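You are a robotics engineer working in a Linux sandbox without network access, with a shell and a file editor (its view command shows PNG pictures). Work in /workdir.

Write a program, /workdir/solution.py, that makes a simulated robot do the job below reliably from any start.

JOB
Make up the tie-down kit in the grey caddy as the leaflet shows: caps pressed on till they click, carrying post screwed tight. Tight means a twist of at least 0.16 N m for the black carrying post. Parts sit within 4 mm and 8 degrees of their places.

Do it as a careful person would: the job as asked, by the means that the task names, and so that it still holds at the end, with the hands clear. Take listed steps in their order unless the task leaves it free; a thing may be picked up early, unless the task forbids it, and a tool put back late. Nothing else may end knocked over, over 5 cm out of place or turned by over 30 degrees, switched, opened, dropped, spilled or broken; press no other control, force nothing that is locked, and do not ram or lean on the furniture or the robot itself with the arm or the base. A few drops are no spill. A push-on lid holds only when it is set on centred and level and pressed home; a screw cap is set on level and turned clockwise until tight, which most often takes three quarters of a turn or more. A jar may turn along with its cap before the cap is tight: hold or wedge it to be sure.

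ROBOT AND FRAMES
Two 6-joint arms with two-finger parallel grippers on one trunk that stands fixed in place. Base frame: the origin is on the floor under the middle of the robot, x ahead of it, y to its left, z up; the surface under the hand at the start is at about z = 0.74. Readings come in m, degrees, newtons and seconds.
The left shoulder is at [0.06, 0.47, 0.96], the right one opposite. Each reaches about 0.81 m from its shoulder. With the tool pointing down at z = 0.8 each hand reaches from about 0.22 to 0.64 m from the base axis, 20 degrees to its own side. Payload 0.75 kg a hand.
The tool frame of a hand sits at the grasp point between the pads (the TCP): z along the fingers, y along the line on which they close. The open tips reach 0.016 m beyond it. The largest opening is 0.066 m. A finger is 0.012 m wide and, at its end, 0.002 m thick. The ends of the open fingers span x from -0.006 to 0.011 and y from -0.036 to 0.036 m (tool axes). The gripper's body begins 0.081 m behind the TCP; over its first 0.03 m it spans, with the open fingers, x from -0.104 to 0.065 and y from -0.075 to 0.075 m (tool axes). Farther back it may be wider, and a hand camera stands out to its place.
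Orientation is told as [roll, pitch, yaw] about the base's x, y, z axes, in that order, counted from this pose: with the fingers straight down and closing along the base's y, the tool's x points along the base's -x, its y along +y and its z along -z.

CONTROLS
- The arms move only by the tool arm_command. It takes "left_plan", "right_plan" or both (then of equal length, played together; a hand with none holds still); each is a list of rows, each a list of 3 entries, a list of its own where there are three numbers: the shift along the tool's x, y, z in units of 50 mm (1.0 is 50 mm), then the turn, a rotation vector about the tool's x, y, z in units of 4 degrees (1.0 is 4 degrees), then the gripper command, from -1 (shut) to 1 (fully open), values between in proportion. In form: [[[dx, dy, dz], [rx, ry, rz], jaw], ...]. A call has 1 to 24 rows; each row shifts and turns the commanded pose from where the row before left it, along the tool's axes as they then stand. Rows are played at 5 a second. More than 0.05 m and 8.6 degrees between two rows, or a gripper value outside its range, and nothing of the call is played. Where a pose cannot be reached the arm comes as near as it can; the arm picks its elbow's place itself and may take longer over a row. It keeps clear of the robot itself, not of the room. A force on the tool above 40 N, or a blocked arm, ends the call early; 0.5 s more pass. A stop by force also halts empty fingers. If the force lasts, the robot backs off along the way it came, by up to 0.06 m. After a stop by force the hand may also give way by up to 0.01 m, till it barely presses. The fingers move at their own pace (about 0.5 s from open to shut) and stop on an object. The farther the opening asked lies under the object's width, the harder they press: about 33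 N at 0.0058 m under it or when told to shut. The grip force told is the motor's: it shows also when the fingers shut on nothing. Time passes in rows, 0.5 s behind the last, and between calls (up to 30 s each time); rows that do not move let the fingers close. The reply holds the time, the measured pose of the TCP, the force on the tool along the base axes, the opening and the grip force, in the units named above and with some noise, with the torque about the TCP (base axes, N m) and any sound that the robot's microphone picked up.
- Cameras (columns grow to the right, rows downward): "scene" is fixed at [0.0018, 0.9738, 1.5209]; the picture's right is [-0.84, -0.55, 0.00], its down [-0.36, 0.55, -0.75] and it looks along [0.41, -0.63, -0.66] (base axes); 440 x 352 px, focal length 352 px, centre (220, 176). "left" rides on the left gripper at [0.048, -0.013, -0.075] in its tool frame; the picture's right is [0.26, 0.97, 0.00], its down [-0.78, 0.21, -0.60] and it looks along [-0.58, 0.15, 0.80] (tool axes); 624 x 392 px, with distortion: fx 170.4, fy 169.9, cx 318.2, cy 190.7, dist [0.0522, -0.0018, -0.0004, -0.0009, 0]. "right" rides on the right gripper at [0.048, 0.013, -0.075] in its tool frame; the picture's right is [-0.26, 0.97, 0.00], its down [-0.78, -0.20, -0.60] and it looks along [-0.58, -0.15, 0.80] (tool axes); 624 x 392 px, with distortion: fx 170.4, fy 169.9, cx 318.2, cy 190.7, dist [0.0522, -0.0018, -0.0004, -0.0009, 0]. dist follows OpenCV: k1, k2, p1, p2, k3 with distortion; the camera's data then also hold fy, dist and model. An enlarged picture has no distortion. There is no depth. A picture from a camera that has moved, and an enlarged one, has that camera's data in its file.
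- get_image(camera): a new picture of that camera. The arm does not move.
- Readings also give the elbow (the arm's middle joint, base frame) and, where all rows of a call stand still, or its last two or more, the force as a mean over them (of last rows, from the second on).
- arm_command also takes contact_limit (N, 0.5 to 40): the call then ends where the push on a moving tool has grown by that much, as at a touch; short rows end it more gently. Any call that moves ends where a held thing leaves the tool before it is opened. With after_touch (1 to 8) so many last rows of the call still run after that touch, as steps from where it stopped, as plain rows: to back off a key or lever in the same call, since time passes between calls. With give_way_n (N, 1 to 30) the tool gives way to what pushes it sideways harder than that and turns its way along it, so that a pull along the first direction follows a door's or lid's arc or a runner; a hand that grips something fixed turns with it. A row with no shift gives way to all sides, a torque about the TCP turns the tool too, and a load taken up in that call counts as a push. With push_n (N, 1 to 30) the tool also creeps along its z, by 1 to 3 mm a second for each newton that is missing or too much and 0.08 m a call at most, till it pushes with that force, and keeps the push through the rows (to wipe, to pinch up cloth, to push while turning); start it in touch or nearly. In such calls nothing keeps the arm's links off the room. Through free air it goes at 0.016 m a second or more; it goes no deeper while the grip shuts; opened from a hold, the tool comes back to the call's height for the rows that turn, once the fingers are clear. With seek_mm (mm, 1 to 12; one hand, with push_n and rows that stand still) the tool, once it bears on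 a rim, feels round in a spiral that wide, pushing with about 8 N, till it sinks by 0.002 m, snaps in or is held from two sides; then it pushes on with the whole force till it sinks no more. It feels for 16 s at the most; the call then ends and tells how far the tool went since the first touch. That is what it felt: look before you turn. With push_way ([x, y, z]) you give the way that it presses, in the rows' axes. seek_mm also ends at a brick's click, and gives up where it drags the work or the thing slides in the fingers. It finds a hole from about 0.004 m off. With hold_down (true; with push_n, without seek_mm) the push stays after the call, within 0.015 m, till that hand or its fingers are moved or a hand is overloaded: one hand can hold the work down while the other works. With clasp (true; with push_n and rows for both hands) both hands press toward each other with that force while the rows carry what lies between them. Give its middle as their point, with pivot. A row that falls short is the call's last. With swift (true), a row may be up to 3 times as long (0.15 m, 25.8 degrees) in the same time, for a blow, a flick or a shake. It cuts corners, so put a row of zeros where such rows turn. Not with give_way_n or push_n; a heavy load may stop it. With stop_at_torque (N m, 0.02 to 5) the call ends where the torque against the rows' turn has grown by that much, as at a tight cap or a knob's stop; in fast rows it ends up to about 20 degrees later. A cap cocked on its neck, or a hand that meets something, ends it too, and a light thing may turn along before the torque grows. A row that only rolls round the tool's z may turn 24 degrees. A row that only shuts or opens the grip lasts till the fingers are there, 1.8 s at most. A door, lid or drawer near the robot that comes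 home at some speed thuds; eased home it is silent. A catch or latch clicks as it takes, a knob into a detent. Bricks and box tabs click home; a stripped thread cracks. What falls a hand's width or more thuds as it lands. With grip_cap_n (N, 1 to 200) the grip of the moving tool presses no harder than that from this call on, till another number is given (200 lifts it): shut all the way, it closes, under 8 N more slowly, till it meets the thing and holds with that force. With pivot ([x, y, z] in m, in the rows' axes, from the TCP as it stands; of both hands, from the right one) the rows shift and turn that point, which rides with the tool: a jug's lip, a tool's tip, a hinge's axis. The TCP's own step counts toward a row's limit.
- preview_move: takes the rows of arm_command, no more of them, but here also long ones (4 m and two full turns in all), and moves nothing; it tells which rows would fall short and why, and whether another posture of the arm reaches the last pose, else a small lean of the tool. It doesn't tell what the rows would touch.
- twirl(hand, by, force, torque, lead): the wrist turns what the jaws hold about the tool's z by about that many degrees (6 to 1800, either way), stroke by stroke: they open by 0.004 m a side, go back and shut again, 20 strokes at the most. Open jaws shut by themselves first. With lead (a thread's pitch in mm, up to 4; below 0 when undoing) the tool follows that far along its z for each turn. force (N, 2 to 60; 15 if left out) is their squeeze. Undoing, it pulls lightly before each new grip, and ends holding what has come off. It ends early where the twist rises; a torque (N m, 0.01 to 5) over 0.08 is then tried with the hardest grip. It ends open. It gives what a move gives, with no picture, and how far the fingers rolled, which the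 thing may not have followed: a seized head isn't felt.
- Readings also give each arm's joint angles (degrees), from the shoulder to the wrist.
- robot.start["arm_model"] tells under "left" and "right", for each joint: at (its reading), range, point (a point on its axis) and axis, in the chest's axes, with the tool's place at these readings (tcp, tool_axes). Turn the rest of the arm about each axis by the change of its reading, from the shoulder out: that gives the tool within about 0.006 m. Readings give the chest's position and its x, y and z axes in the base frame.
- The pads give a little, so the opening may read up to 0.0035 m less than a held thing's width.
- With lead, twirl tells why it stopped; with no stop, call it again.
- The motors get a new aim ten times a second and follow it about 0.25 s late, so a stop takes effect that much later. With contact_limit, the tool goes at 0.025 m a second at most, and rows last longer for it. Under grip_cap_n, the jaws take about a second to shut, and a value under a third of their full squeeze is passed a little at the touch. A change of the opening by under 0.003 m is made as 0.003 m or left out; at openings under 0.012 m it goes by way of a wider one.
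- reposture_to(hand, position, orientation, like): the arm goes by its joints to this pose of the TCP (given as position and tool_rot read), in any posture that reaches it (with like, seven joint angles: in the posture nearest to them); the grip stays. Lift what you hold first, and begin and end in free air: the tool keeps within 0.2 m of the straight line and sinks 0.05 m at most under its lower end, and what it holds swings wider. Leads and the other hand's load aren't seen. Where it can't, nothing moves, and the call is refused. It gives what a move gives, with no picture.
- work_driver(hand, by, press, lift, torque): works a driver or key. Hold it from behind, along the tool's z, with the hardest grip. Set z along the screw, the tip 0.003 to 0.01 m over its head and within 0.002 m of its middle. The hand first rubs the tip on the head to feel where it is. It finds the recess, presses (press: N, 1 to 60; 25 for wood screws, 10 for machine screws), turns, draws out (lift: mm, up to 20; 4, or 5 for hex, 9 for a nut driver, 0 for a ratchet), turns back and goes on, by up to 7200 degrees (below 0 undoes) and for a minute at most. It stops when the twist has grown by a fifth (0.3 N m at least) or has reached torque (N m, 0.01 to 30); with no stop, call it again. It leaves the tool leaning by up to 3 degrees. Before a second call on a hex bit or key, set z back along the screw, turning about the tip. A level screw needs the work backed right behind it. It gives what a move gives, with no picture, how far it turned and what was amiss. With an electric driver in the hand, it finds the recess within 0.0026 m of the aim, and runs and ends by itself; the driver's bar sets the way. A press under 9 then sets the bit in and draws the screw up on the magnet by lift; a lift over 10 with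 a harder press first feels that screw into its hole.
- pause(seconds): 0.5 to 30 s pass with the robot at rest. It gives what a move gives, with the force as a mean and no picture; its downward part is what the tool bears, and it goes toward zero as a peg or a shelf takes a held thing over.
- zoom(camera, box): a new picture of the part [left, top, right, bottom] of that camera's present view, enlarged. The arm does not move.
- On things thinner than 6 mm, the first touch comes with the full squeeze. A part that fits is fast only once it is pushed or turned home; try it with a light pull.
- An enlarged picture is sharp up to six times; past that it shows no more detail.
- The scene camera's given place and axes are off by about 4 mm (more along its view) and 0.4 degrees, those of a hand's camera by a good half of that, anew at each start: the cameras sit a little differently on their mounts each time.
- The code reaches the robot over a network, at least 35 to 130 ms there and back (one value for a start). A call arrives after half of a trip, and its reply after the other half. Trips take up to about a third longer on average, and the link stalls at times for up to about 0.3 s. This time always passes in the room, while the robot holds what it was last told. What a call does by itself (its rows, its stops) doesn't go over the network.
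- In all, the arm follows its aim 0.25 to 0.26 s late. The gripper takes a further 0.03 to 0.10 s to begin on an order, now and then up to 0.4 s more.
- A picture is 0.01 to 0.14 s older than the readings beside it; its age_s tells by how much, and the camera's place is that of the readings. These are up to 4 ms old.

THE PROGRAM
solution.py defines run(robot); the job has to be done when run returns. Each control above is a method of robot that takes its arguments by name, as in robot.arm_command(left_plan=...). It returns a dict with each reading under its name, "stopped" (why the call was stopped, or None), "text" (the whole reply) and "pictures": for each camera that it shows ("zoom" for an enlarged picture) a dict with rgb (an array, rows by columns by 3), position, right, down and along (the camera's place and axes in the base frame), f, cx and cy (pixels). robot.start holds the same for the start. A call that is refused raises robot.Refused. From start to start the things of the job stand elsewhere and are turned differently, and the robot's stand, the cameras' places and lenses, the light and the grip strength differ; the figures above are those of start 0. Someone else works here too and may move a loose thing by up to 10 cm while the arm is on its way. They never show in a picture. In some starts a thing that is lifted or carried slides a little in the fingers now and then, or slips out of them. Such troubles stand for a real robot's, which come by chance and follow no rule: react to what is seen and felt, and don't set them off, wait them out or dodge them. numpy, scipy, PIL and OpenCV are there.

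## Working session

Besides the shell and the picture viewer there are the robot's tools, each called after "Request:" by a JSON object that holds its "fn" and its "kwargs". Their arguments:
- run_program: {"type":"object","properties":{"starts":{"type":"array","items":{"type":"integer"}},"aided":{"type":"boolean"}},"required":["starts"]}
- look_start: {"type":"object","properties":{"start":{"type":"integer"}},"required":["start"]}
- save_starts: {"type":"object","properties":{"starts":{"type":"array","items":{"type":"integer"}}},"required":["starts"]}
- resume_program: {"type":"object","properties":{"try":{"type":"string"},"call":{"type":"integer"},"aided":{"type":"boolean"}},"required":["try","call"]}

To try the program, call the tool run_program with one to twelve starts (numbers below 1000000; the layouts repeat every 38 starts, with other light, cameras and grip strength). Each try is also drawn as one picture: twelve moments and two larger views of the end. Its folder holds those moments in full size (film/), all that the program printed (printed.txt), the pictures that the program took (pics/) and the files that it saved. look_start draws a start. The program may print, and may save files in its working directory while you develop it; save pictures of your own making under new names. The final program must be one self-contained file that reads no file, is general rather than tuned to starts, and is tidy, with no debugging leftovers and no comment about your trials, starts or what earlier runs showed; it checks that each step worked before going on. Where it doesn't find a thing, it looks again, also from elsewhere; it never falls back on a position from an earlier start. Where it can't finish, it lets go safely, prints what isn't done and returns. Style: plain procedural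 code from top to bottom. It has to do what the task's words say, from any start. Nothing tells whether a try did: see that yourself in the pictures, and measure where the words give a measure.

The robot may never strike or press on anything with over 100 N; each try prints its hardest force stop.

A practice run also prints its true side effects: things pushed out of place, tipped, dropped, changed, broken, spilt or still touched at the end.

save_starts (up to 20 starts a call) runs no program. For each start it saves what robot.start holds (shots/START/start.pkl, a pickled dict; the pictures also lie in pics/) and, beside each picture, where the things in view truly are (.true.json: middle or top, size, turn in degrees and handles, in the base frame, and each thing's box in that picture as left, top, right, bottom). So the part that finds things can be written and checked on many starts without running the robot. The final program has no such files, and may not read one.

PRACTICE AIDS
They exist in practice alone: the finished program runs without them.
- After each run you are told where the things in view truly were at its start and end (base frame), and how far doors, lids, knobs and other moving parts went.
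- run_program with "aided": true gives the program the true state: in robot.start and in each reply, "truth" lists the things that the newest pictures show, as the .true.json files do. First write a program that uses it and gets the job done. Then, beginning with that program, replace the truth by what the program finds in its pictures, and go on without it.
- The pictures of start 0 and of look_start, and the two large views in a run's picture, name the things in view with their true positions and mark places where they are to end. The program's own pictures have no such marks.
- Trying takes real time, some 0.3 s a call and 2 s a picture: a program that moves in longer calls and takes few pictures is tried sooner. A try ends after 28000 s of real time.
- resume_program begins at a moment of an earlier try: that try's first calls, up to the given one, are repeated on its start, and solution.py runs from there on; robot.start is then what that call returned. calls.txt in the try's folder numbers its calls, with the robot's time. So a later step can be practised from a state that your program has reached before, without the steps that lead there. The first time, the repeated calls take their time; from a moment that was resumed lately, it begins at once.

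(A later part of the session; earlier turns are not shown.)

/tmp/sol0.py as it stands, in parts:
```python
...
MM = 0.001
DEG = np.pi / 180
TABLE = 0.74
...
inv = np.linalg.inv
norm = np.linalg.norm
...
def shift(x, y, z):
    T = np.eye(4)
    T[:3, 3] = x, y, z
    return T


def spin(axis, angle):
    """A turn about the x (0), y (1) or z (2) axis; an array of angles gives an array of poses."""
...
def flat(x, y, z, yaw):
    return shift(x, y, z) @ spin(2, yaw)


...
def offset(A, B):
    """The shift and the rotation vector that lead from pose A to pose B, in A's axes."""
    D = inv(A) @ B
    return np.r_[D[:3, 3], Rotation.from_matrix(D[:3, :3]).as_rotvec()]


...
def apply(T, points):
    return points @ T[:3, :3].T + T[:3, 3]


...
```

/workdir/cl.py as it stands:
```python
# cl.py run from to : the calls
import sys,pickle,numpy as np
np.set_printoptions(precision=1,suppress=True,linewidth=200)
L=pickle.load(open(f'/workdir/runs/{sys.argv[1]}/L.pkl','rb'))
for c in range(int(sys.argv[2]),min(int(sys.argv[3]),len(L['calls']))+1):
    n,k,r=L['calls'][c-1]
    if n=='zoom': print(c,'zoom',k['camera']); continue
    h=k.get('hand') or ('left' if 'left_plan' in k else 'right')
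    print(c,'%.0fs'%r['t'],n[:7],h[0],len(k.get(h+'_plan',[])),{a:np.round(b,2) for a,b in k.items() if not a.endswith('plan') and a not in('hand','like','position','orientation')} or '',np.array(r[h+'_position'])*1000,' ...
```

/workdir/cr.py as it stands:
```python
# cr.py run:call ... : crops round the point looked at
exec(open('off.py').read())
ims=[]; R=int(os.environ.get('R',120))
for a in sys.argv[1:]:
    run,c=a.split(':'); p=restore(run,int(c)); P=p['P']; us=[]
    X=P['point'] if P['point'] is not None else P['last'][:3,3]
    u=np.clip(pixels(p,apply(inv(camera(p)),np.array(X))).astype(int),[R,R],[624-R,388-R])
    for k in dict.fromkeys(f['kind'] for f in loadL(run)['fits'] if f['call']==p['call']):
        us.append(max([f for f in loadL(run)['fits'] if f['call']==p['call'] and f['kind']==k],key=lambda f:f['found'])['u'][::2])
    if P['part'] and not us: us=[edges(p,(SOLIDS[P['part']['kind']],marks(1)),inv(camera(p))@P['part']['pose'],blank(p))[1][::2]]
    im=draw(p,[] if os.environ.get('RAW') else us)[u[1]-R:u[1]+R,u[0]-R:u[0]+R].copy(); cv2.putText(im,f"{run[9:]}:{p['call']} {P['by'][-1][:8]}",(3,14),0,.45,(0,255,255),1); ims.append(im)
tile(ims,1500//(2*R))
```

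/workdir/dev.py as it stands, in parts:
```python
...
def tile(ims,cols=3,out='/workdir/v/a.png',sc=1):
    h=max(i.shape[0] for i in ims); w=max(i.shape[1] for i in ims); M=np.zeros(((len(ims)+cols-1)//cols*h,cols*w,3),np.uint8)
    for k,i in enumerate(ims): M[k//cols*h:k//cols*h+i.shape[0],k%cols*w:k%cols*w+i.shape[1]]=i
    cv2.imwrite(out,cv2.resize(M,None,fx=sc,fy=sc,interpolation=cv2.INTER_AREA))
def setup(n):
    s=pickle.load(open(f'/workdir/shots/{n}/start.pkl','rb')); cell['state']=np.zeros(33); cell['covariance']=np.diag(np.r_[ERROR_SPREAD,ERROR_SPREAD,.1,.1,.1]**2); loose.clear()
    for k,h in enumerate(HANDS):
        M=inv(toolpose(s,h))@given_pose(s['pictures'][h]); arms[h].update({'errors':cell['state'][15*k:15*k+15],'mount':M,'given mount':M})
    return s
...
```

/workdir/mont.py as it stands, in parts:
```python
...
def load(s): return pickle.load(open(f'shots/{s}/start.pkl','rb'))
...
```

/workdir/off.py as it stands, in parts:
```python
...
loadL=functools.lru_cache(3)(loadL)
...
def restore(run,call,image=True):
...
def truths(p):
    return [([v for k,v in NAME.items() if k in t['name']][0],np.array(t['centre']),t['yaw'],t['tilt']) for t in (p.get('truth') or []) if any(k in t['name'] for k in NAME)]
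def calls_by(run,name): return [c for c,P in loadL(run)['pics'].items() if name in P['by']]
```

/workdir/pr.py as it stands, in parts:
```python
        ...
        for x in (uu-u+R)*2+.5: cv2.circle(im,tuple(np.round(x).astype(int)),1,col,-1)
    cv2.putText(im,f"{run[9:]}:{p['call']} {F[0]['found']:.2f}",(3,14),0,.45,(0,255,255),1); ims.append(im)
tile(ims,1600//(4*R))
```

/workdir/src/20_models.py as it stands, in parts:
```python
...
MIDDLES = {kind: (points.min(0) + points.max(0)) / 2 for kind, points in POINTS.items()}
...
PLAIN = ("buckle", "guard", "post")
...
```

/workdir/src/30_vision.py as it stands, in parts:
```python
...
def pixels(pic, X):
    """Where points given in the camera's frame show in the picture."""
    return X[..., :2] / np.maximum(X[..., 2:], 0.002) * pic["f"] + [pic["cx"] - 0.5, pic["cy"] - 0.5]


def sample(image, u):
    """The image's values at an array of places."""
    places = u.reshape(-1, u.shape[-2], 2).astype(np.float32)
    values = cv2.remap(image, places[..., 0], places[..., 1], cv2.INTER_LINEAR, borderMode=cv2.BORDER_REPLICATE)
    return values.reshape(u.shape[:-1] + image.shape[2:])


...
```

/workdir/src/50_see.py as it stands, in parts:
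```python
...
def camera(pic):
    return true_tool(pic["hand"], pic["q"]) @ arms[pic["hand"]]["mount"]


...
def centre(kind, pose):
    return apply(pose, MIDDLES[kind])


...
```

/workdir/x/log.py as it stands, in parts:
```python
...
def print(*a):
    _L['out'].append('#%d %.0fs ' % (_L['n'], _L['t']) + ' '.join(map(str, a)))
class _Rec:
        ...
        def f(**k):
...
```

View /workdir/runs/023_start8/film.png

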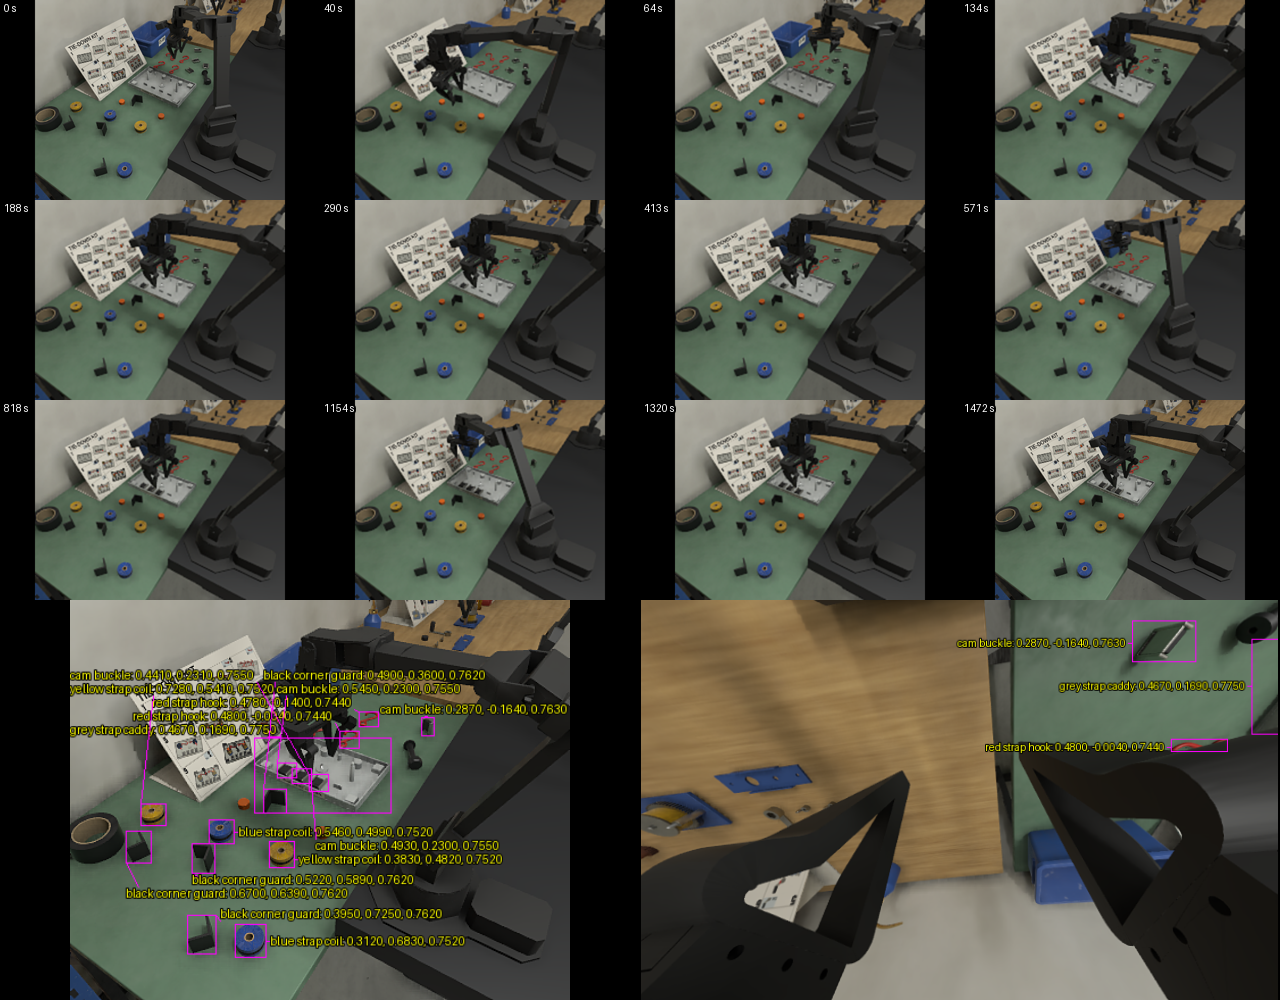

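```bash
cd /workdir && cat > t27.py <<'E'
exec(open('off.py').read())
ims=[]
for a in sys.argv[1:]:
    run,c=a.split(':'); p=restore(run,int(c)); im=p['rgb'][...,::-1].copy(); cv2.putText(im,f"{run[9:]}:{p['call']}",(3,14),0,.5,(0,255,255),1)
    for y in np.arange(-.3,.7,.1):
        for x in (.15,.18):
            u=pixels(p,apply(inv(camera(p)),np.array([x,y,TABLE]))); 
            if abs(u).max()<2000: cv2.circle(im,tuple(u.astype(int)),2,(0,0,255) if x<.17 else (255,0,255),-1)
    ims.append(im)
tile(ims,2)
E
python3 - <<'E'
exec(open('/workdir/off.py').read())
print([c for c in loadL('023_start4')['pics'] if 96<c<150])
E
python3 t27.py 023_start8:127 023_start4:103 023_start4:111 023_start4:115
```

```text
[103, 111, 115, 119, 125, 132, 136, 140, 146]
```

View /workdir/v/a.png

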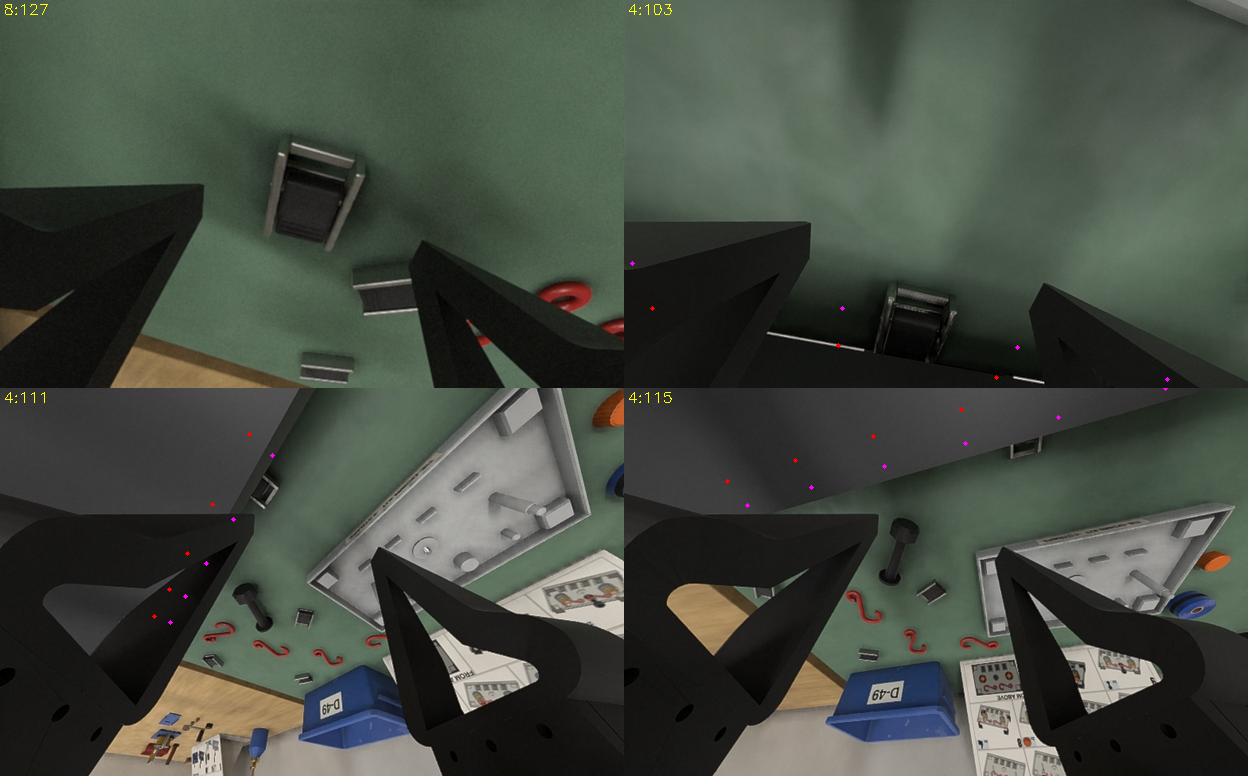

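```bash
cd /workdir && for r in runs/018* runs/021* runs/023*; do [ -f $r/out.txt ] && grep -E "was stopped|left the fingers|isn't where|stray\?|swung|upright" $r/out.txt | awk -v r=${r#runs/} '{$2="";s=s" |"$0} END{if(s)print r, substr(s,1,900)}' | sed 's/the //g; s/arm was stopped in row//g; s/held thing left tool/SLIP/g; s/np.float64//g; s/  */ /g'; done
```

```text
018_start0 |#130 left 4 (left hand): SLIP; commanded pose is now measured one
018_start12 |#111 left 7 (left hand): SLIP; commanded pose is now measured one |#162 left 12 (left hand): SLIP; commanded pose is now measured one
018_start15 |#320 caddy isn't where it was |#486 caddy isn't where it was |#801 guard isn't where it was |#813 guard isn't where it was |#825 guard isn't where it was |#837 guard isn't where it was
018_start21 |#73 caddy isn't where it was
018_start25 |#83 left 4 (left hand): SLIP; commanded pose is now measured one
021_start0 |#206 caddy isn't where it was |#863 stray? guard 0.70 [376.7 127.6 770.5] lean 1 in [([0.378, 0.13, 0.77], 0.0, 0)] |#863 stray? guard 0.45 [374.5 93.7 769. ] lean 15 out [([0.378, 0.13, 0.77], 0.0, 0)] |#863 stray? guard -0.01 [755.6 -17.6 758. ] lean 60 out [] |#863 stray? guard 0.02 [1074.1 27.7 762.5] lean 1 out [] |#891 stray? guard 0.63 [371.6 130.7 770.5] lean 1 in [([0.375, 0.13, 0.77], -2.0, 0)] |#891 stray? guard 0.48 [367.2 93.7 763.2] lean 15 out [([0.375, 0.13, 0.77], -2.0, 0)] |#891 stray? guard 0.05 [774.7 27.5 789.5] lean 75 out [] |#917 stray? guard 0.64 [369.8 129.5 770.5] lean 1 in [([0.373, 0.13, 0.77], -2.0, 0)] |#917 stray? guard 0.47 [367.5 94.1 779.6] lean 15 out [([0.373, 0.13, 0.77], -2.0, 0)] |#917 stray? guard -0.05 [732. -15.2 742.8] lean 90 out [] |#917 stray? guard -0.16 [1072.6 29.1 762.3] lean 75 out [] |#972 stray? guard 0.68 [372.5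 12
021_start1 |#198 buckle isn't where it was |#210 stray? buckle 0.80 [303.2 -92.2 754.6] lean 30 out [] |#210 stray? buckle 0.09 [384. 75.5 767.7] lean 60 in [] |#210 stray? buckle 0.25 [446.4 13.6 758.4] lean 45 out [] |#210 stray? buckle 0.53 [ 329.2 -195.8 760. ] lean 1 out [] |#210 stray? buckle 0.06 [651.7 -59.1 834.5] lean 60 out [] |#231 stray? buckle 0.80 [303.8 -92.7 754.6] lean 30 out [] |#231 stray? buckle 0.05 [ 584.1 -500.6 758.4] lean 45 out [] |#231 stray? buckle 0.27 [721.8 -87.9 794.5] lean 90 out [] |#231 stray? buckle -0.15 [773.7 75.1 785.4] lean 90 out [] |#251 stray? buckle 0.81 [303.4 -93.3 754.6] lean 30 out [] |#251 stray? buckle 0.13 [388.7 53.3 767.7] lean 60 in [] |#251 stray? buckle -0.03 [ 651.3 -571.2 747. ] lean 1 out [] |#251 stray? buckle 0.21 [722.7 -85.3 795.8] lean 90 out [] |#271 stray? buckle 0.80 [302.9 -92.8 754.6] lean 30 out [] |#271 st
021_start12 |#94 buckle isn't where it was |#106 stray? buckle 0.86 [315.7 -77.2 754.6] lean 30 out [([0.316, -0.08, 0.747], -62.0, 0)] |#106 stray? buckle 0.12 [388.8 95.7 786.2] lean 60 out [] |#106 stray? buckle 0.29 [800. 283.7 759.7] lean 60 out [] |#106 stray? buckle 0.30 [789.9 195.8 803. ] lean 90 out [] |#708 post isn't where it was |#720 stray? post 0.72 [ 419.2 -204.3 758.3] lean 90 out [] |#720 stray? post 0.16 [464.3 26.1 796.8] lean 90 out [] |#720 stray? post -0.01 [ 702. -273. 758.3] lean 90 out [] |#720 stray? post -0.33 [777.8 -36.6 758.3] lean 90 out [] |#720 stray? post -0.26 [827.6 -33.8 771.3] lean 90 out []
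021_start21 |#172 stray? buckle 0.81 [ 329. -190.4 754.6] lean 30 out [([0.329, -0.194, 0.747], -116.0, 0)] |#172 stray? buckle 0.09 [ 400.6 -552.3 758.4] lean 45 out [] |#172 stray? buckle 0.67 [451.4 -59.1 770.3] lean 45 out [] |#172 stray? buckle 0.76 [553.3 -18.5 758.4] lean 45 in [] |#172 stray? buckle -0.00 [ 808.5 -156.2 802.3] lean 75 out [] |#385 caddy isn't where it was |#424 caddy isn't where it was |#459 caddy isn't where it was |#523 stray? hook 0.87 [ 641.5 -321.6 743.9] lean 1 out [([0.641, -0.327, 0.744], -61.0, 0)] |#789 guard isn't where it was |#802 stray? guard 0.73 [338.9 338.2 762.5] lean 1 out [([0.342, 0.333, 0.762], 95.0, 0)] |#802 stray? guard 0.15 [418.6 296.3 821. ] lean 30 out [] |#802 stray? guard 0.01 [511.5 214.1 783.4] lean 45 in [] |#802 stray? guard 0.38 [714.5 487.2 782.1] lean 90 out []
021_start25 |#126 caddy isn't where it was
021_start29 |#643 stray? guard 0.83 [764.7 575.4 761. ] lean 90 out [([0.789, 0.599, 0.762], 24.0, 0)] |#643 stray? guard 0.46 [818.5 726.3 755.9] lean 90 out [] |#643 stray? guard 0.37 [844.3 670.4 742.8] lean 90 out [] |#643 stray? guard 0.18 [872.2 817.8 762.5] lean 1 out [] |#664 stray? guard 0.78 [765.1 575.1 761. ] lean 90 out [([0.789, 0.599, 0.762], 24.0, 0)] |#664 stray? guard 0.41 [702.2 635.7 829.3] lean 90 out [] |#664 stray? guard 0.16 [842. 657.6 761.4] lean 90 out [] |#664 stray? guard -0.30 [655.3 420.4 906.3] lean 45 out [] |#684 stray? guard 0.79 [762.2 574.7 761. ] lean 90 out [([0.789, 0.599, 0.762], 24.0, 0)] |#684 stray? guard 0.41 [713.8 638.6 818.9] lean 90 out [] |#684 stray? guard 0.17 [842.6 658.2 761.9] lean 90 out [] |#704 stray? guard 0.80 [764.5 575. 761. ] lean 90 out [([0.789, 0.599, 0.762], 24.0, 0)] |#704 stray? guard 0.40 [711.9 637.7 821. ] lean 90 
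021_start37 |#138 caddy isn't where it was |#292 stray? buckle 0.53 [593.8 162.2 767.7] lean 75 in [] |#292 stray? buckle 0.78 [668.3 108.3 752.7] lean 15 out [([0.666, 0.115, 0.747], -98.0, 0)] |#292 stray? buckle 0.32 [674.3 146.3 784.2] lean 45 out [] |#292 stray? buckle 0.42 [760.3 208.5 758.4] lean 45 out [] |#292 stray? buckle 0.23 [672.7 146. 791.4] lean 1 out [] |#1404 caddy isn't where it was |#1499 stray? guard 0.66 [461.1 178.3 787.4] lean 15 in [([0.461, 0.184, 0.786], -2.0, 7)] |#1499 stray? guard 0.52 [456.9 172.5 769.3] lean 90 in [([0.461, 0.184, 0.786], -2.0, 7)] |#1499 stray? guard 0.38 [446.2 378.4 813. ] lean 60 in [] |#1499 stray? guard 0.36 [493.1 485.6 771.9] lean 60 out [] |#1499 stray? guard 0.01 [831.4 16.5 749.4] lean 75 out [] |#1753 stray? post 0.59 [344. 15.3 758.3] lean 90 out [] |#1753 stray? post -0.12 [328.5 34. 869.8] lean 90 out [] |#1753 s
023_start13 |#365 right 6 (right hand): SLIP; commanded pose is now measured one |#380 stray? hook 0.78 [523.4 -45.5 743.9] lean 1 out [([0.527, -0.048, 0.744], 102.0, 0)]
023_start4 |#103 buckle isn't where it was |#119 stray? buckle 0.48 [336.3 38. 769.2] lean 45 in [] |#119 stray? buckle 0.23 [319.4 7.3 820.6] lean 45 in [] |#119 stray? buckle 0.45 [492.7 309.2 774.6] lean 105 in [] |#125 buckle isn't where it was |#140 stray? buckle 0.27 [326.1 -12.6 825.8] lean 105 out [] |#140 stray? buckle 0.11 [259. 16.3 904.2] lean 1 out [] |#140 stray? buckle 0.32 [477. 268.9 768.3] lean 30 in [] |#140 stray? buckle 0.55 [457. 277.6 771. ] lean 45 in [] |#140 stray? buckle 0.23 [758.6 226.5 747. ] lean 1 out [] |#146 buckle isn't where it was |#161 stray? buckle 0.16 [515.5 303.5 763. ] lean 90 in [] |#161 stray? buckle -0.03 [425.2 332.7 786.4] lean 1 out [] |#161 stray? buckle 0.19 [339.9 290.5 767.7] lean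 75 in [] |#161 stray? buckle 0.34 [702. 119. 747.] lean 1 out [] |#161 stray? buckle 0.19 [498.6 -6.6 759.7] lean 120 in [] |#190 buck
023_start5 |#172 stray? buckle 0.31 [463.9 242.1 755. ] lean 1 in [([0.461, 0.229, 0.762], -92.0, 20)] |#172 stray? buckle 0.26 [436.2 317.5 787.6] lean 90 in [] |#172 stray? buckle 0.30 [434.1 71.9 765. ] lean 90 in [] |#172 stray? buckle 0.14 [469.1 70.4 778.4] lean 45 in [] |#172 stray? buckle 0.29 [644.5 25.2 763. ] lean 45 out [] |#198 buckle isn't where it was |#213 stray? buckle 0.44 [350.6 23.2 747. ] lean 1 out [([0.331, 0.053, 0.763], -84.0, 90)] |#213 stray? buckle 0.31 [351.7 40.9 816.3] lean 90 out [] |#213 stray? buckle -0.01 [235.6 -63.1 757.3] lean 1 out [] |#213 stray? buckle 0.30 [478.1 66.2 767.7] lean 60 in [] |#213 stray? buckle 0.40 [445.9 47.8 771.7] lean 90 in []
023_start8 |#150 buckle isn't upright yet |#165 stray? buckle 0.64 [ 270.9 -155.2 757. ] lean 90 out [([0.269, -0.154, 0.757], 132.0, 90)] |#165 stray? buckle 0.28 [ 242.3 -376.6 757. ] lean 90 out [] |#165 stray? buckle 0.40 [381.8 49.4 777.4] lean 60 out [] |#165 stray? buckle 0.45 [394.4 41.5 790.6] lean 60 out [] |#165 stray? buckle 0.63 [389.4 66.4 754. ] lean 15 out [] |#177 right 4 (right hand): SLIP; commanded pose is now measured one |#193 stray? buckle 0.65 [ 271.2 -153.4 757. ] lean 90 out [([0.269, -0.152, 0.757], 136.0, 90)] |#193 stray? buckle 0.67 [313.8 35.2 781.1] lean 30 out [] |#193 stray? buckle 0.45 [407.5 47.7 781.7] lean 60 out [] |#193 stray? buckle 0.46 [310.3 -59.6 846.3] lean 15 out [] |#193 stray? buckle 0.58 [356.3 258.2 762.6] lean 30 in [] |#199 buckle isn't where it was |#215 stray? buc
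```

```bash
cd /workdir && python3 lg.py 023_start5 96 245 -p -s -h | cut -c1-2600 | sed 's/survey.*| 96 plan/96 plan/'; python3 cl.py 023_start5 176 198; python3 acc.py 023_start5 96 200; R=150 python3 cr.py 023_start5:117 023_start5:139 023_start5:147 023_start5:151 023_start5:172 023_start5:179 023_start5:188 023_start5:198 023_start5:213
```

```text
96 96 plan buckle [342 16 747 ] cost 0.2 left w34 tilt 1 | 103 plan buckle [341 18 747 ] cost 0.2 left w34 tilt 1 | 117 held moved [0.5 -0.4 -3.7 0.7 -7.4 0.7] [0.62 82 79 81 79 76] | 117 buckle: 1.2a 4.4z 7.2d | 121 ok? 0.85 0.9a -1.5z 1.0d | 121 plan buckle [327 172 747 ] cost 0.2 left w34 tilt 1 | 126 plan buckle [328 173 747 ] cost 0.3 left w34 tilt 1 | 131 plan buckle [327 173 747 ] cost 0.1 left w34 tilt 1 | 140 held moved [0.8 1.1 1.8 -1.9 7.9 -0.9] [0.44 79 79 8 77 84] | 147 held moved [-1.4 0.2 2.1 0.3 1.3 0. ] [0.74 8 8 81 78 83] | 147 buckle: 3.1a 8.4z 1.2d | 151 ok? 0.62 2.7a 7.0z 4.9d | 151 buckle doesn't sit on its seat | 172 ok? 0.36 2.7a 0.4z 3.8d | 172 plan buckle [321 -182 747 ] cost 2.8 right w34 tilt 1 stop [296 -28] | 178 plan buckle [320 -181 747 ] cost 2.7 right w34 tilt 1 stop [324 20] | 192 plan buckle [324 20 747] cost 0.0 left w34 tilt 1 | 198 buckle isn't where it was | 213 plan buckle [588 -211 747 ] cost 3.7 right w34 tilt 20 stop [328 120] | 219 plan buckle [587 -209 747 ] cost 4.5 right w34 tilt 10 stop [324 -100] | 223 plan buckle [587 -208 747 ] cost 4.2 right w34 tilt 10 stop [324 -100] | 233 held moved [1.6 -0.3 -2.4 0.5 0.9 -0.4] [0.84] | 237 plan buckle [324 -100 747] cost 1.2 left w34 tilt 20 | 244 plan buckle [323 -102 747 ] cost 1.3 left w34 tilt 20 |   File "solution.py", line 2033, in run |     try: globals().get('trial', _run)(robot) |          ~~~~~~~~~~~~~~~~~~~~~~~~~~~~^^^^^^^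 |   File "solution.py", line 1954, in run |     if "last seen" not in cell or not fit_in(kind, seat): |                                       ~~~~~~^^^^^^^^^^^^ |   File "solution.py", line 1928, in fit_in |     finish(hand or bring(kind, seat, attempt > 1), kind, seat) |                    ~~~~~^^^^^^^^^^^^^^^^^^^^^^^^^ |   File "solution.py", line 1874, in bring |     insert(hand, seat) |     ~~~~~~^^^^^^^^^^^^ |   File "solution.py", line 1746, in insert |     probes = probes[on_the_spot:] |              ~~~~~~^^^^^^^^^^^^^^ | TypeError: slice indices mu
176 281s repostu r 0  [ 316.5 -161.5  806.6] F [0.1, 1.4, 1.8] Tz -0.04 gap 66.0 0.1 
177 282s arm_com r 1  [ 316.5 -161.6  806.4] F [0.1, 0.3, 1.0] Tz -0.01 gap 66.0 0.1 
178 zoom right
179 285s arm_com r 3  [ 323.4 -183.4  781.3] F [0.8, 1.0, 2.8] Tz -0.02 gap 46.9 0.0 
180 286s arm_com r 3  [ 322.7 -183.6  772.6] F [0.8, 0.6, 2.6] Tz -0.02 gap 46.9 0.1 
181 288s arm_com r 5 {'contact_limit': np.int64(12)} [ 322.8 -183.8  758.2] F [0.7, -0.3, 2.6] Tz -0.01 gap 46.9 0.2 
182 289s arm_com r 3  [ 323.2 -183.5  757.7] F [2.3, 1.1, 10.2] Tz 0.02 gap 33.0 32.9 
183 290s arm_com r 4  [ 320.9 -184.4  772.1] F [2.5, 2.7, -3.4] Tz -0.01 gap 33.0 32.7 
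184 295s arm_com r 17  [332.9  23.7 797.8] F [1.1, -5.0, 15.5] Tz 0.04 gap 33.0 32.8 
185 295s repostu r 0  [332.8  23.8 797.8] F [0.4, -4.6, 14.8] Tz -0.06 gap 33.0 32.8 
186 296s arm_com r 1  [332.6  23.8 797.8] F [1.5, -4.6, 15.4] Tz -0.01 gap 33.0 32.8 
187 zoom right
188 297s arm_com r 3  [333.8  26.3 797.2] F [2.2, -2.8, 22.2] Tz 0.03 gap 33.0 33.0 
189 300s arm_com r 8 {'contact_limit': np.int64(12)} [331.4  24.1 797.5] F [1.9, 1.6, 1.1] Tz 0.04 gap 33.0 32.8 stopped in row 8 (right hand): the force on the tool changed by as muc
190 301s repostu r 0  [330.4  24.1 797.4] F [-0.4, -0.6, 7.2] Tz 0.01 gap 33.0 33.4 
191 303s arm_com r 3  [330.6  25.  797.7] F [-1.7, -2.0, 0.2] Tz 0.0 gap 38.9 0.1 
192 305s arm_com r 7  [330.7  24.1 836.6] F [-0.7, -0.5, -3.9] Tz -0.01 gap 38.9 0.0 
193 310s arm_com r 23  [ 312.7 -444.4 1031.1] F [4.0, 0.8, 2.0] Tz -0.01 gap 38.9 0.0 
194 311s repostu r 0  [ 311.6 -444.4 1030.8] F [3.6, 0.7, 1.2] Tz -0.01 gap 38.9 0.0 
195 316s arm_com l 22  [325.   13.2 803.9] F [1.4, -1.8, 1.3] Tz 0.0 gap 66.0 0.1 
196 317s repostu l 0  [324.8  13.4 803.3] F [-1.0, 3.2, 1.6] Tz 0.01 gap 66.0 0.0 
197 318s arm_com l 1  [324.7  13.4 803.1] F [-1.0, 3.5, 0.8] Tz 0.01 gap 66.0 0.0 
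198 zoom left
113 buckle 0 est [-1.1 -1.2 24.7] [0 0 1] true [-0.9 -1.4 25.   1.   3. ] f0.62 c0.87 tilt1 [-1. -0.] 33.0
117 buckle 0 est [ 1.2 -0.8  4.4] [ 7 -1 -1] true [ 0.1 -0.4  2.   0.   4. ] f0.82 c0.70 tilt1 [-1.  0.] 33.0
140 buckle 1 est [-1.9 -1.9 27.3] [-8  1  1] true [-0.9 -0.5 29.  -1.   0. ] f0.84 c0.89 tilt1 [-1.  0.] 33.0
147 buckle 1 est [2.2 2.3 8.4] [-1 -1  0] true [ 3.1  1.6 12.  -1.   8. ] f0.74 c0.83 tilt9 [-1.  0.] 33.0
```

View /workdir/v/a.png

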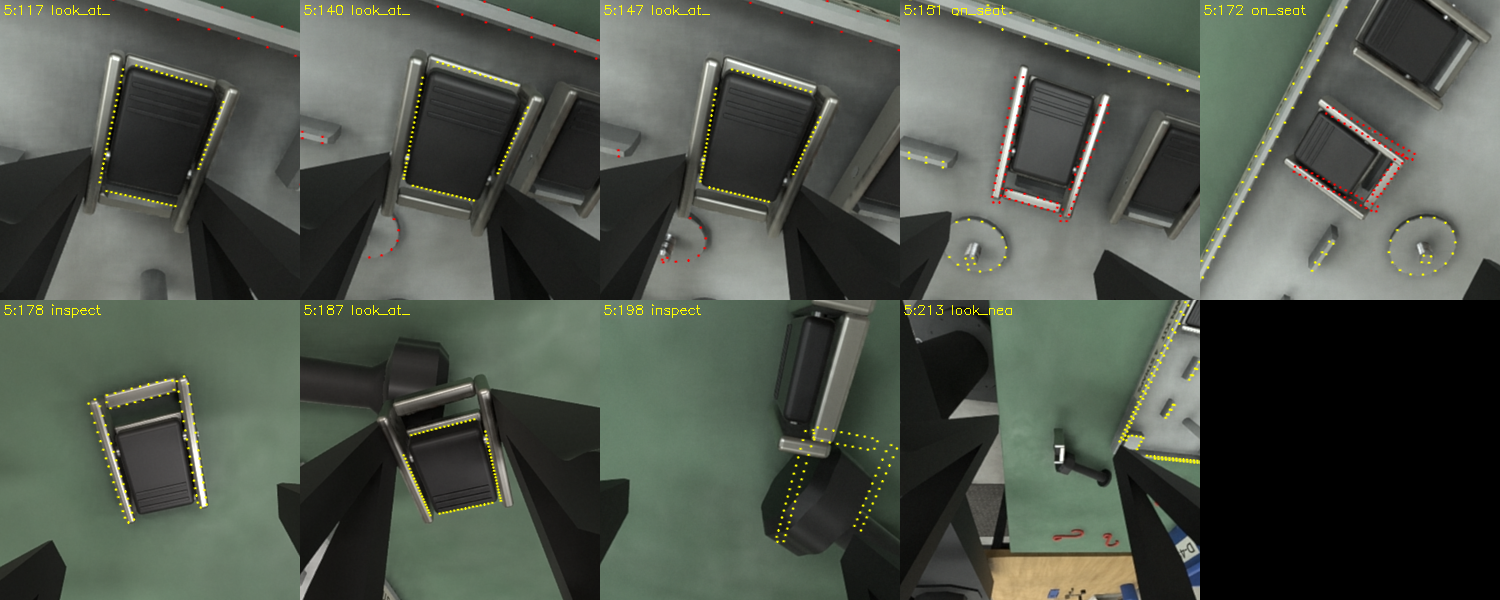

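```bash
cd /workdir && python3 - <<'E'
exec(open('/workdir/off.py').read())
L=loadL('023_start5')
for c in (103,151,160,164,168,172,178,198,219):
    c=min(L['pics'],key=lambda x:abs(x-c)); P=L['pics'][c]
    print(c,[(p['kind'],*(centre(p['kind'],p['pose'])[:2]/MM).round().astype(int).tolist(),round(float(p['score']),2)) for p in P['loose'] if p['kind'] in PLAIN])
E
python3 t27.py 023_start5:160 023_start5:164 023_start5:168 023_start5:213
```

```text
103 [('buckle', 321, -183, 0.86), ('buckle', 342, 17, 0.82), ('guard', 723, 667, 0.81), ('buckle', 328, 173, 0.81), ('post', 376, -83, 0.79), ('guard', 464, 570, 0.76), ('guard', 376, 453, 0.76), ('buckle', 587, -209, 0.75), ('guard', 343, 270, 0.59)]
151 [('buckle', 321, -183, 0.86), ('guard', 723, 667, 0.81), ('post', 376, -83, 0.79), ('guard', 464, 570, 0.76), ('guard', 376, 453, 0.76), ('buckle', 587, -209, 0.75), ('guard', 343, 270, 0.59)]
158 [('buckle', 321, -183, 0.86), ('guard', 723, 667, 0.81), ('post', 376, -83, 0.79), ('guard', 464, 570, 0.76), ('guard', 376, 453, 0.76), ('buckle', 587, -209, 0.75), ('guard', 343, 270, 0.59)]
162 [('buckle', 321, -183, 0.86), ('guard', 723, 667, 0.81), ('post', 376, -83, 0.79), ('guard', 464, 570, 0.76), ('guard', 376, 453, 0.76), ('buckle', 587, -209, 0.75), ('guard', 343, 270, 0.59)]
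166 [('buckle', 321, -183, 0.86), ('guard', 723, 667, 0.81), ('post', 376, -83, 0.79), ('guard', 464, 570, 0.76), ('guard', 376, 453, 0.76), ('buckle', 587, -209, 0.75), ('guard', 343, 270, 0.59)]
172 [('buckle', 321, -183, 0.86), ('guard', 723, 667, 0.81), ('post', 376, -83, 0.79), ('guard', 464, 570, 0.76), ('guard', 376, 453, 0.76), ('buckle', 587, -209, 0.75), ('guard', 343, 270, 0.59)]
178 [('buckle', 321, -183, 0.86), ('guard', 723, 667, 0.81), ('post', 376, -83, 0.79), ('guard', 464, 570, 0.76), ('guard', 376, 453, 0.76), ('guard', 348, 270, 0.64), ('buckle', 593, -220, 0.61), ('buckle', 681, 41, 0.54)]
198 [('guard', 723, 667, 0.81), ('post', 376, -83, 0.79), ('guard', 464, 570, 0.76), ('guard', 376, 453, 0.76), ('guard', 348, 270, 0.64), ('buckle', 593, -220, 0.61), ('buckle', 681, 41, 0.54), ('buckle', 324, 20, 1.0)]
219 [('guard', 723, 667, 0.81), ('guard', 464, 570, 0.76), ('guard', 376, 453, 0.76), ('guard', 348, 270, 0.64), ('post', 387, -3, 0.62), ('buckle', 681, 41, 0.54), ('buckle', 589, -212, 0.5)]
```

View /workdir/v/a.png

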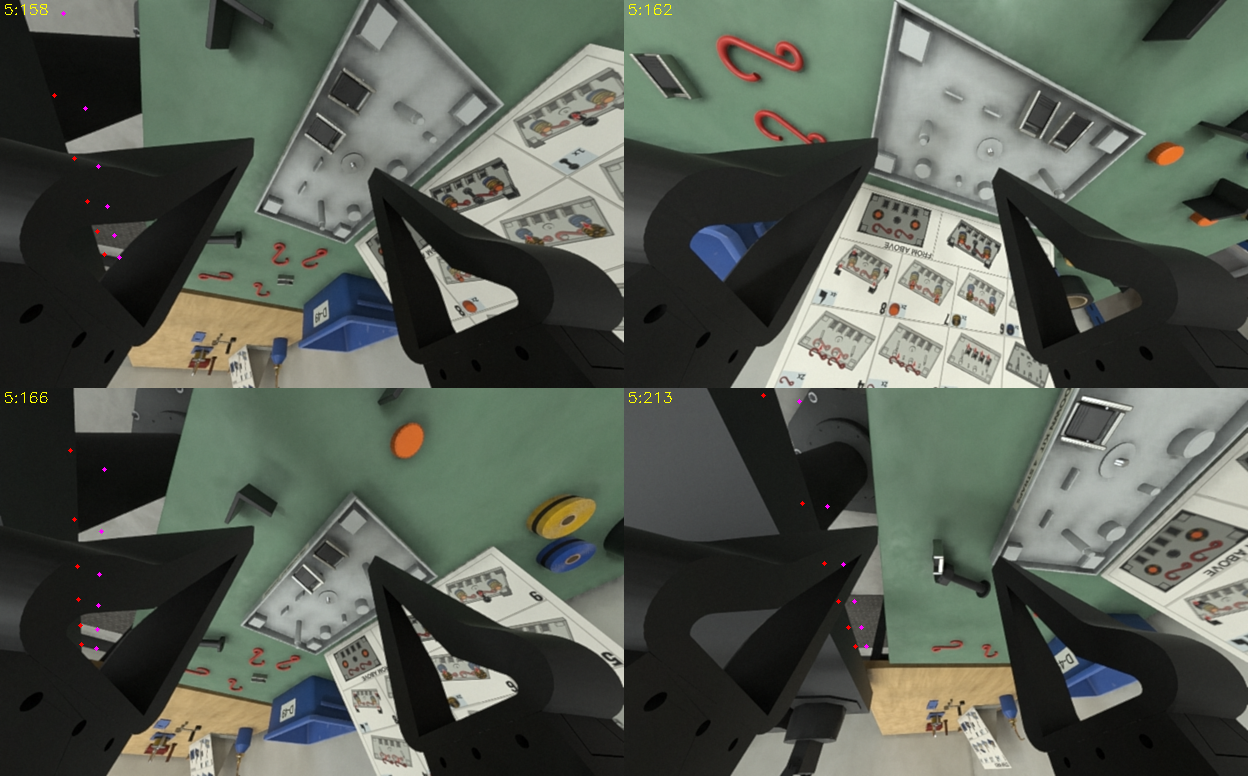

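```bash
cd /workdir && cat > mkb.py <<'E'
exec(open('off.py').read())
import glob
D=[]
for run in sorted(os.path.basename(p) for g in ('020*','021*','022*','023*') for p in glob.glob('runs/'+g) if os.path.exists(p+'/L.pkl')):
    L=loadL(run); first=None
    for c in calls_by(run,'caddy_below'):
        P=L['pics'][c]
        if P['load']['kind']!='buckle': continue
        F=[f for f in L['fits'] if f['call']==c]; cad=[f for f in F if f['kind']=='caddy']
        tr=truths(dict(truth=L['calls'][c-1][2].get('truth'))); tc=[t for t in tr if t[0]=='caddy']
        take=max(x for x in calls_by(run,'inspect') if x<c); isfirst=take!=first; first=take
        if not cad or cad[-1]['found']<.55 or not tc: continue
        # smooth the rounded caddy truth over the run
        Tc=cad[-1]['T']; C=flat(*tc[0][1][:2],TABLE,tc[0][2]*DEG); E=inv(Tc)@inv(P['mount'])@P['load']['taken']
        cand=[(norm(apply(inv(C),x[1])-centre('buckle',E)),x) for x in tr if x[0]=='buckle']
        if not cand: continue
        d,x=min(cand,key=lambda x:x[0])
        if d>.014: continue
        p=restore(run,c); m=apply(inv(C),x[1]); B=shift(*m)@spin(2,(x[2]-tc[0][2])*DEG)@shift(*-MIDDLES['buckle'])
        D.append(dict(run=run,call=c,first=isfirst,rgb=p['rgb'],pic={k:p[k] for k in('f','cx','cy','hand','q','gap','load')},Tc=Tc,B=B,tilt=x[3],mount=P['mount'],mat=P['mat'],cf=cad[-1]['found']))
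pickle.dump(D,open('bk.pkl','wb')); print(len(D),sum(d['first'] for d in D))
E
python3 mkb.py; cat > t28.py <<'E'
exec(open('off.py').read()); setup(0)
np.set_printoptions(precision=1,suppress=True,linewidth=200)
D=pickle.load(open('bk.pkl','rb'))
for d in D:
    if d['first']:
        E=inv(d['Tc'])@inv(d['mount'])@d['pic']['load']['taken']
        print(d['run'][1:3]+d['run'][9:],d['call'],(centre('buckle',E)-centre('buckle',d['B']))/MM,'%.0f'%(offset(d['B'],E)[3]/DEG),d['tilt'],'cam',np.round(inv(d['Tc']@d['B'])[1,3]/MM),end=' | ')
E
python3 t28.py
```

```text
130 47
210 105 [ 0.   0.4 -1.2] -0 0 cam -33.0 | 210 149 [-0.3  0.2 -1.1] -0 0 cam -17.0 | 210 280 [-0.   1.2 -0.8] -0 0 cam -48.0 | 211 110 [-2.5  2.  -1.9] 0 1 cam 54.0 | 211 139 [ 2.1  1.8 -1.5] -0 1 cam -55.0 | 211 165 [ 2.3  0.5 -0.9] -1 1 cam -44.0 | 2112 121 [-0.2  0.7 -0.5] 0 3 cam -33.0 | 2112 148 [ 0.5  7.3 -1.9] -0 0 cam -65.0 | 2112 193 [-0.8 -0.4 -0.8] -0 0 cam -33.0 | 2117 106 [-0.2 -0.  -0.5] 0 0 cam -33.0 | 2117 147 [-0.6 -0.2 -1.2] -0 1 cam -34.0 | 2117 229 [ 0.2 -1.  -1.8] 0 0 cam 38.0 | 2121 204 [-0.3  1.6 -1. ] 0 1 cam -31.0 | 2121 244 [-0.4  2.1 -0.2] 0 1 cam -29.0 | 2121 297 [ 0.2 -0.2 -0.6] -1 2 cam 23.0 | 2125 102 [-0.7  0.5 -1. ] -0 1 cam -33.0 | 2125 211 [ 0.3  0.4 -1.9] -0 1 cam 40.0 | 2125 233 [-0.3  0.7  0.3] -0 0 cam -17.0 | 2129 102 [-1.   1.4 -0.3] 0 0 cam -33.0 | 2129 123 [-1.  -1.  -1.5] -1 0 cam 56.0 | 2129 204 [ 0.7  0.5 -0.6] -0 0 cam 54.0 | 2129 245 [ 0.3  2.5 -3. ] 0 0 cam -47.0 | 2137 226 [-1.4  0.4 -1.1] 0 1 cam -32.0 | 2137 272 [-1.4  0.7 -1. ] 0 1 cam -33.0 | 2137 425 [-2.1 -1.6 -0.6] -0 0 cam -34.0 | 2225 135 [-0.3 -0.1 -0.4] -1 2 cam -46.0 | 223 182 [-0.5  2.1 -0.8] -0 0 cam -34.0 | 2310 113 [ 1.7  0.2 -0.6] 0 0 cam 10.0 | 2310 166 [0.  0.2 0.4] -1 3 cam 85.0 | 2313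 116 [-0.6  1.3 -0.9] -0 0 cam -34.0 | 2313 139 [ 0.4  1.7 -0.4] -0 0 cam -48.0 | 2313 181 [-0.3  2.6 -0.7] -0 1 cam -31.0 | 2316 113 [ 0.  -0.1 -0.6] -0 0 cam -31.0 | 2339 113 [-0.4  1.  -1. ] 0 1 cam -35.0 | 2339 140 [ 0.7  2.  -2. ] 0 1 cam -61.0 | 2339 168 [-0.1  0.9 -0.5] -0 0 cam -48.0 | 234 273 [ 0.2  1.9 -1.3] -0 1 cam -41.0 | 234 349 [ 0.1  0.6 -0.5] -0 1 cam -12.0 | 235 113 [-0.1 -0.1  0.2] -0 3 cam -34.0 | 235 140 [-0.1 -0.6 -1.6] -0 0 cam -34.0 | 236 133 [-0.9  1.7 -0.5] 0 0 cam 86.0 | 2375 183 [-0.3  1.  -1.3] 0 2 cam -31.0 | 2375 210 [ 0.4 -3.6 -1.2] 2 2 cam -15.0 | 2375 271 [-1.1 -1.  -1.2] 1 1 cam -34.0 | 238 115 [-0.8  1.8 -1.7] -0 0 cam -58.0 | 238 257 [ 0.4 -0.  -1. ] 0 0 cam -15.0 | 239 160 [ 1.1 -0.4 -0.5] 0 0 cam -32.0 | 
```

```bash
cd /workdir && cat > t29.py <<'E'
exec(open('off.py').read()); setup(0)
import matplotlib; matplotlib.use('Agg')
E
cat > t29.py <<'E'
exec(open('off.py').read()); setup(0)
D=[d for d in pickle.load(open('bk.pkl','rb')) if d['tilt']<=2 and d['first']]
D.sort(key=lambda d:inv(d['Tc']@d['B'])[1,3]); ims=[]
ys,xs=np.mgrid[-30:30:.25,-22:22:.25]
for d in D:
    T=d['Tc']@d['B']; p=d['pic']
    u=pixels(p,apply(T,np.stack([xs,ys,0*xs+12.5],-1)*MM)); im=sample(d['rgb'].astype(np.float32),u)[...,1]/d['mat'][1]
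    v=np.clip(np.log(im+.07)*100+150,0,255).astype(np.uint8); v=cv2.applyColorMap(v,cv2.COLORMAP_TURBO)
    for y in(-21,12.7): v[int((y+30)*4),::4]=255
    for x in(-13.1,13.1): v[::4,int((x+22)*4)]=255
    cv2.putText(v,'%.0f'%(inv(T)[1,3]/MM),(3,14),0,.5,(255,255,255),1); ims.append(v)
tile(ims[::-1][:40],8)
E
python3 t29.py
```

```text
(no output)
```

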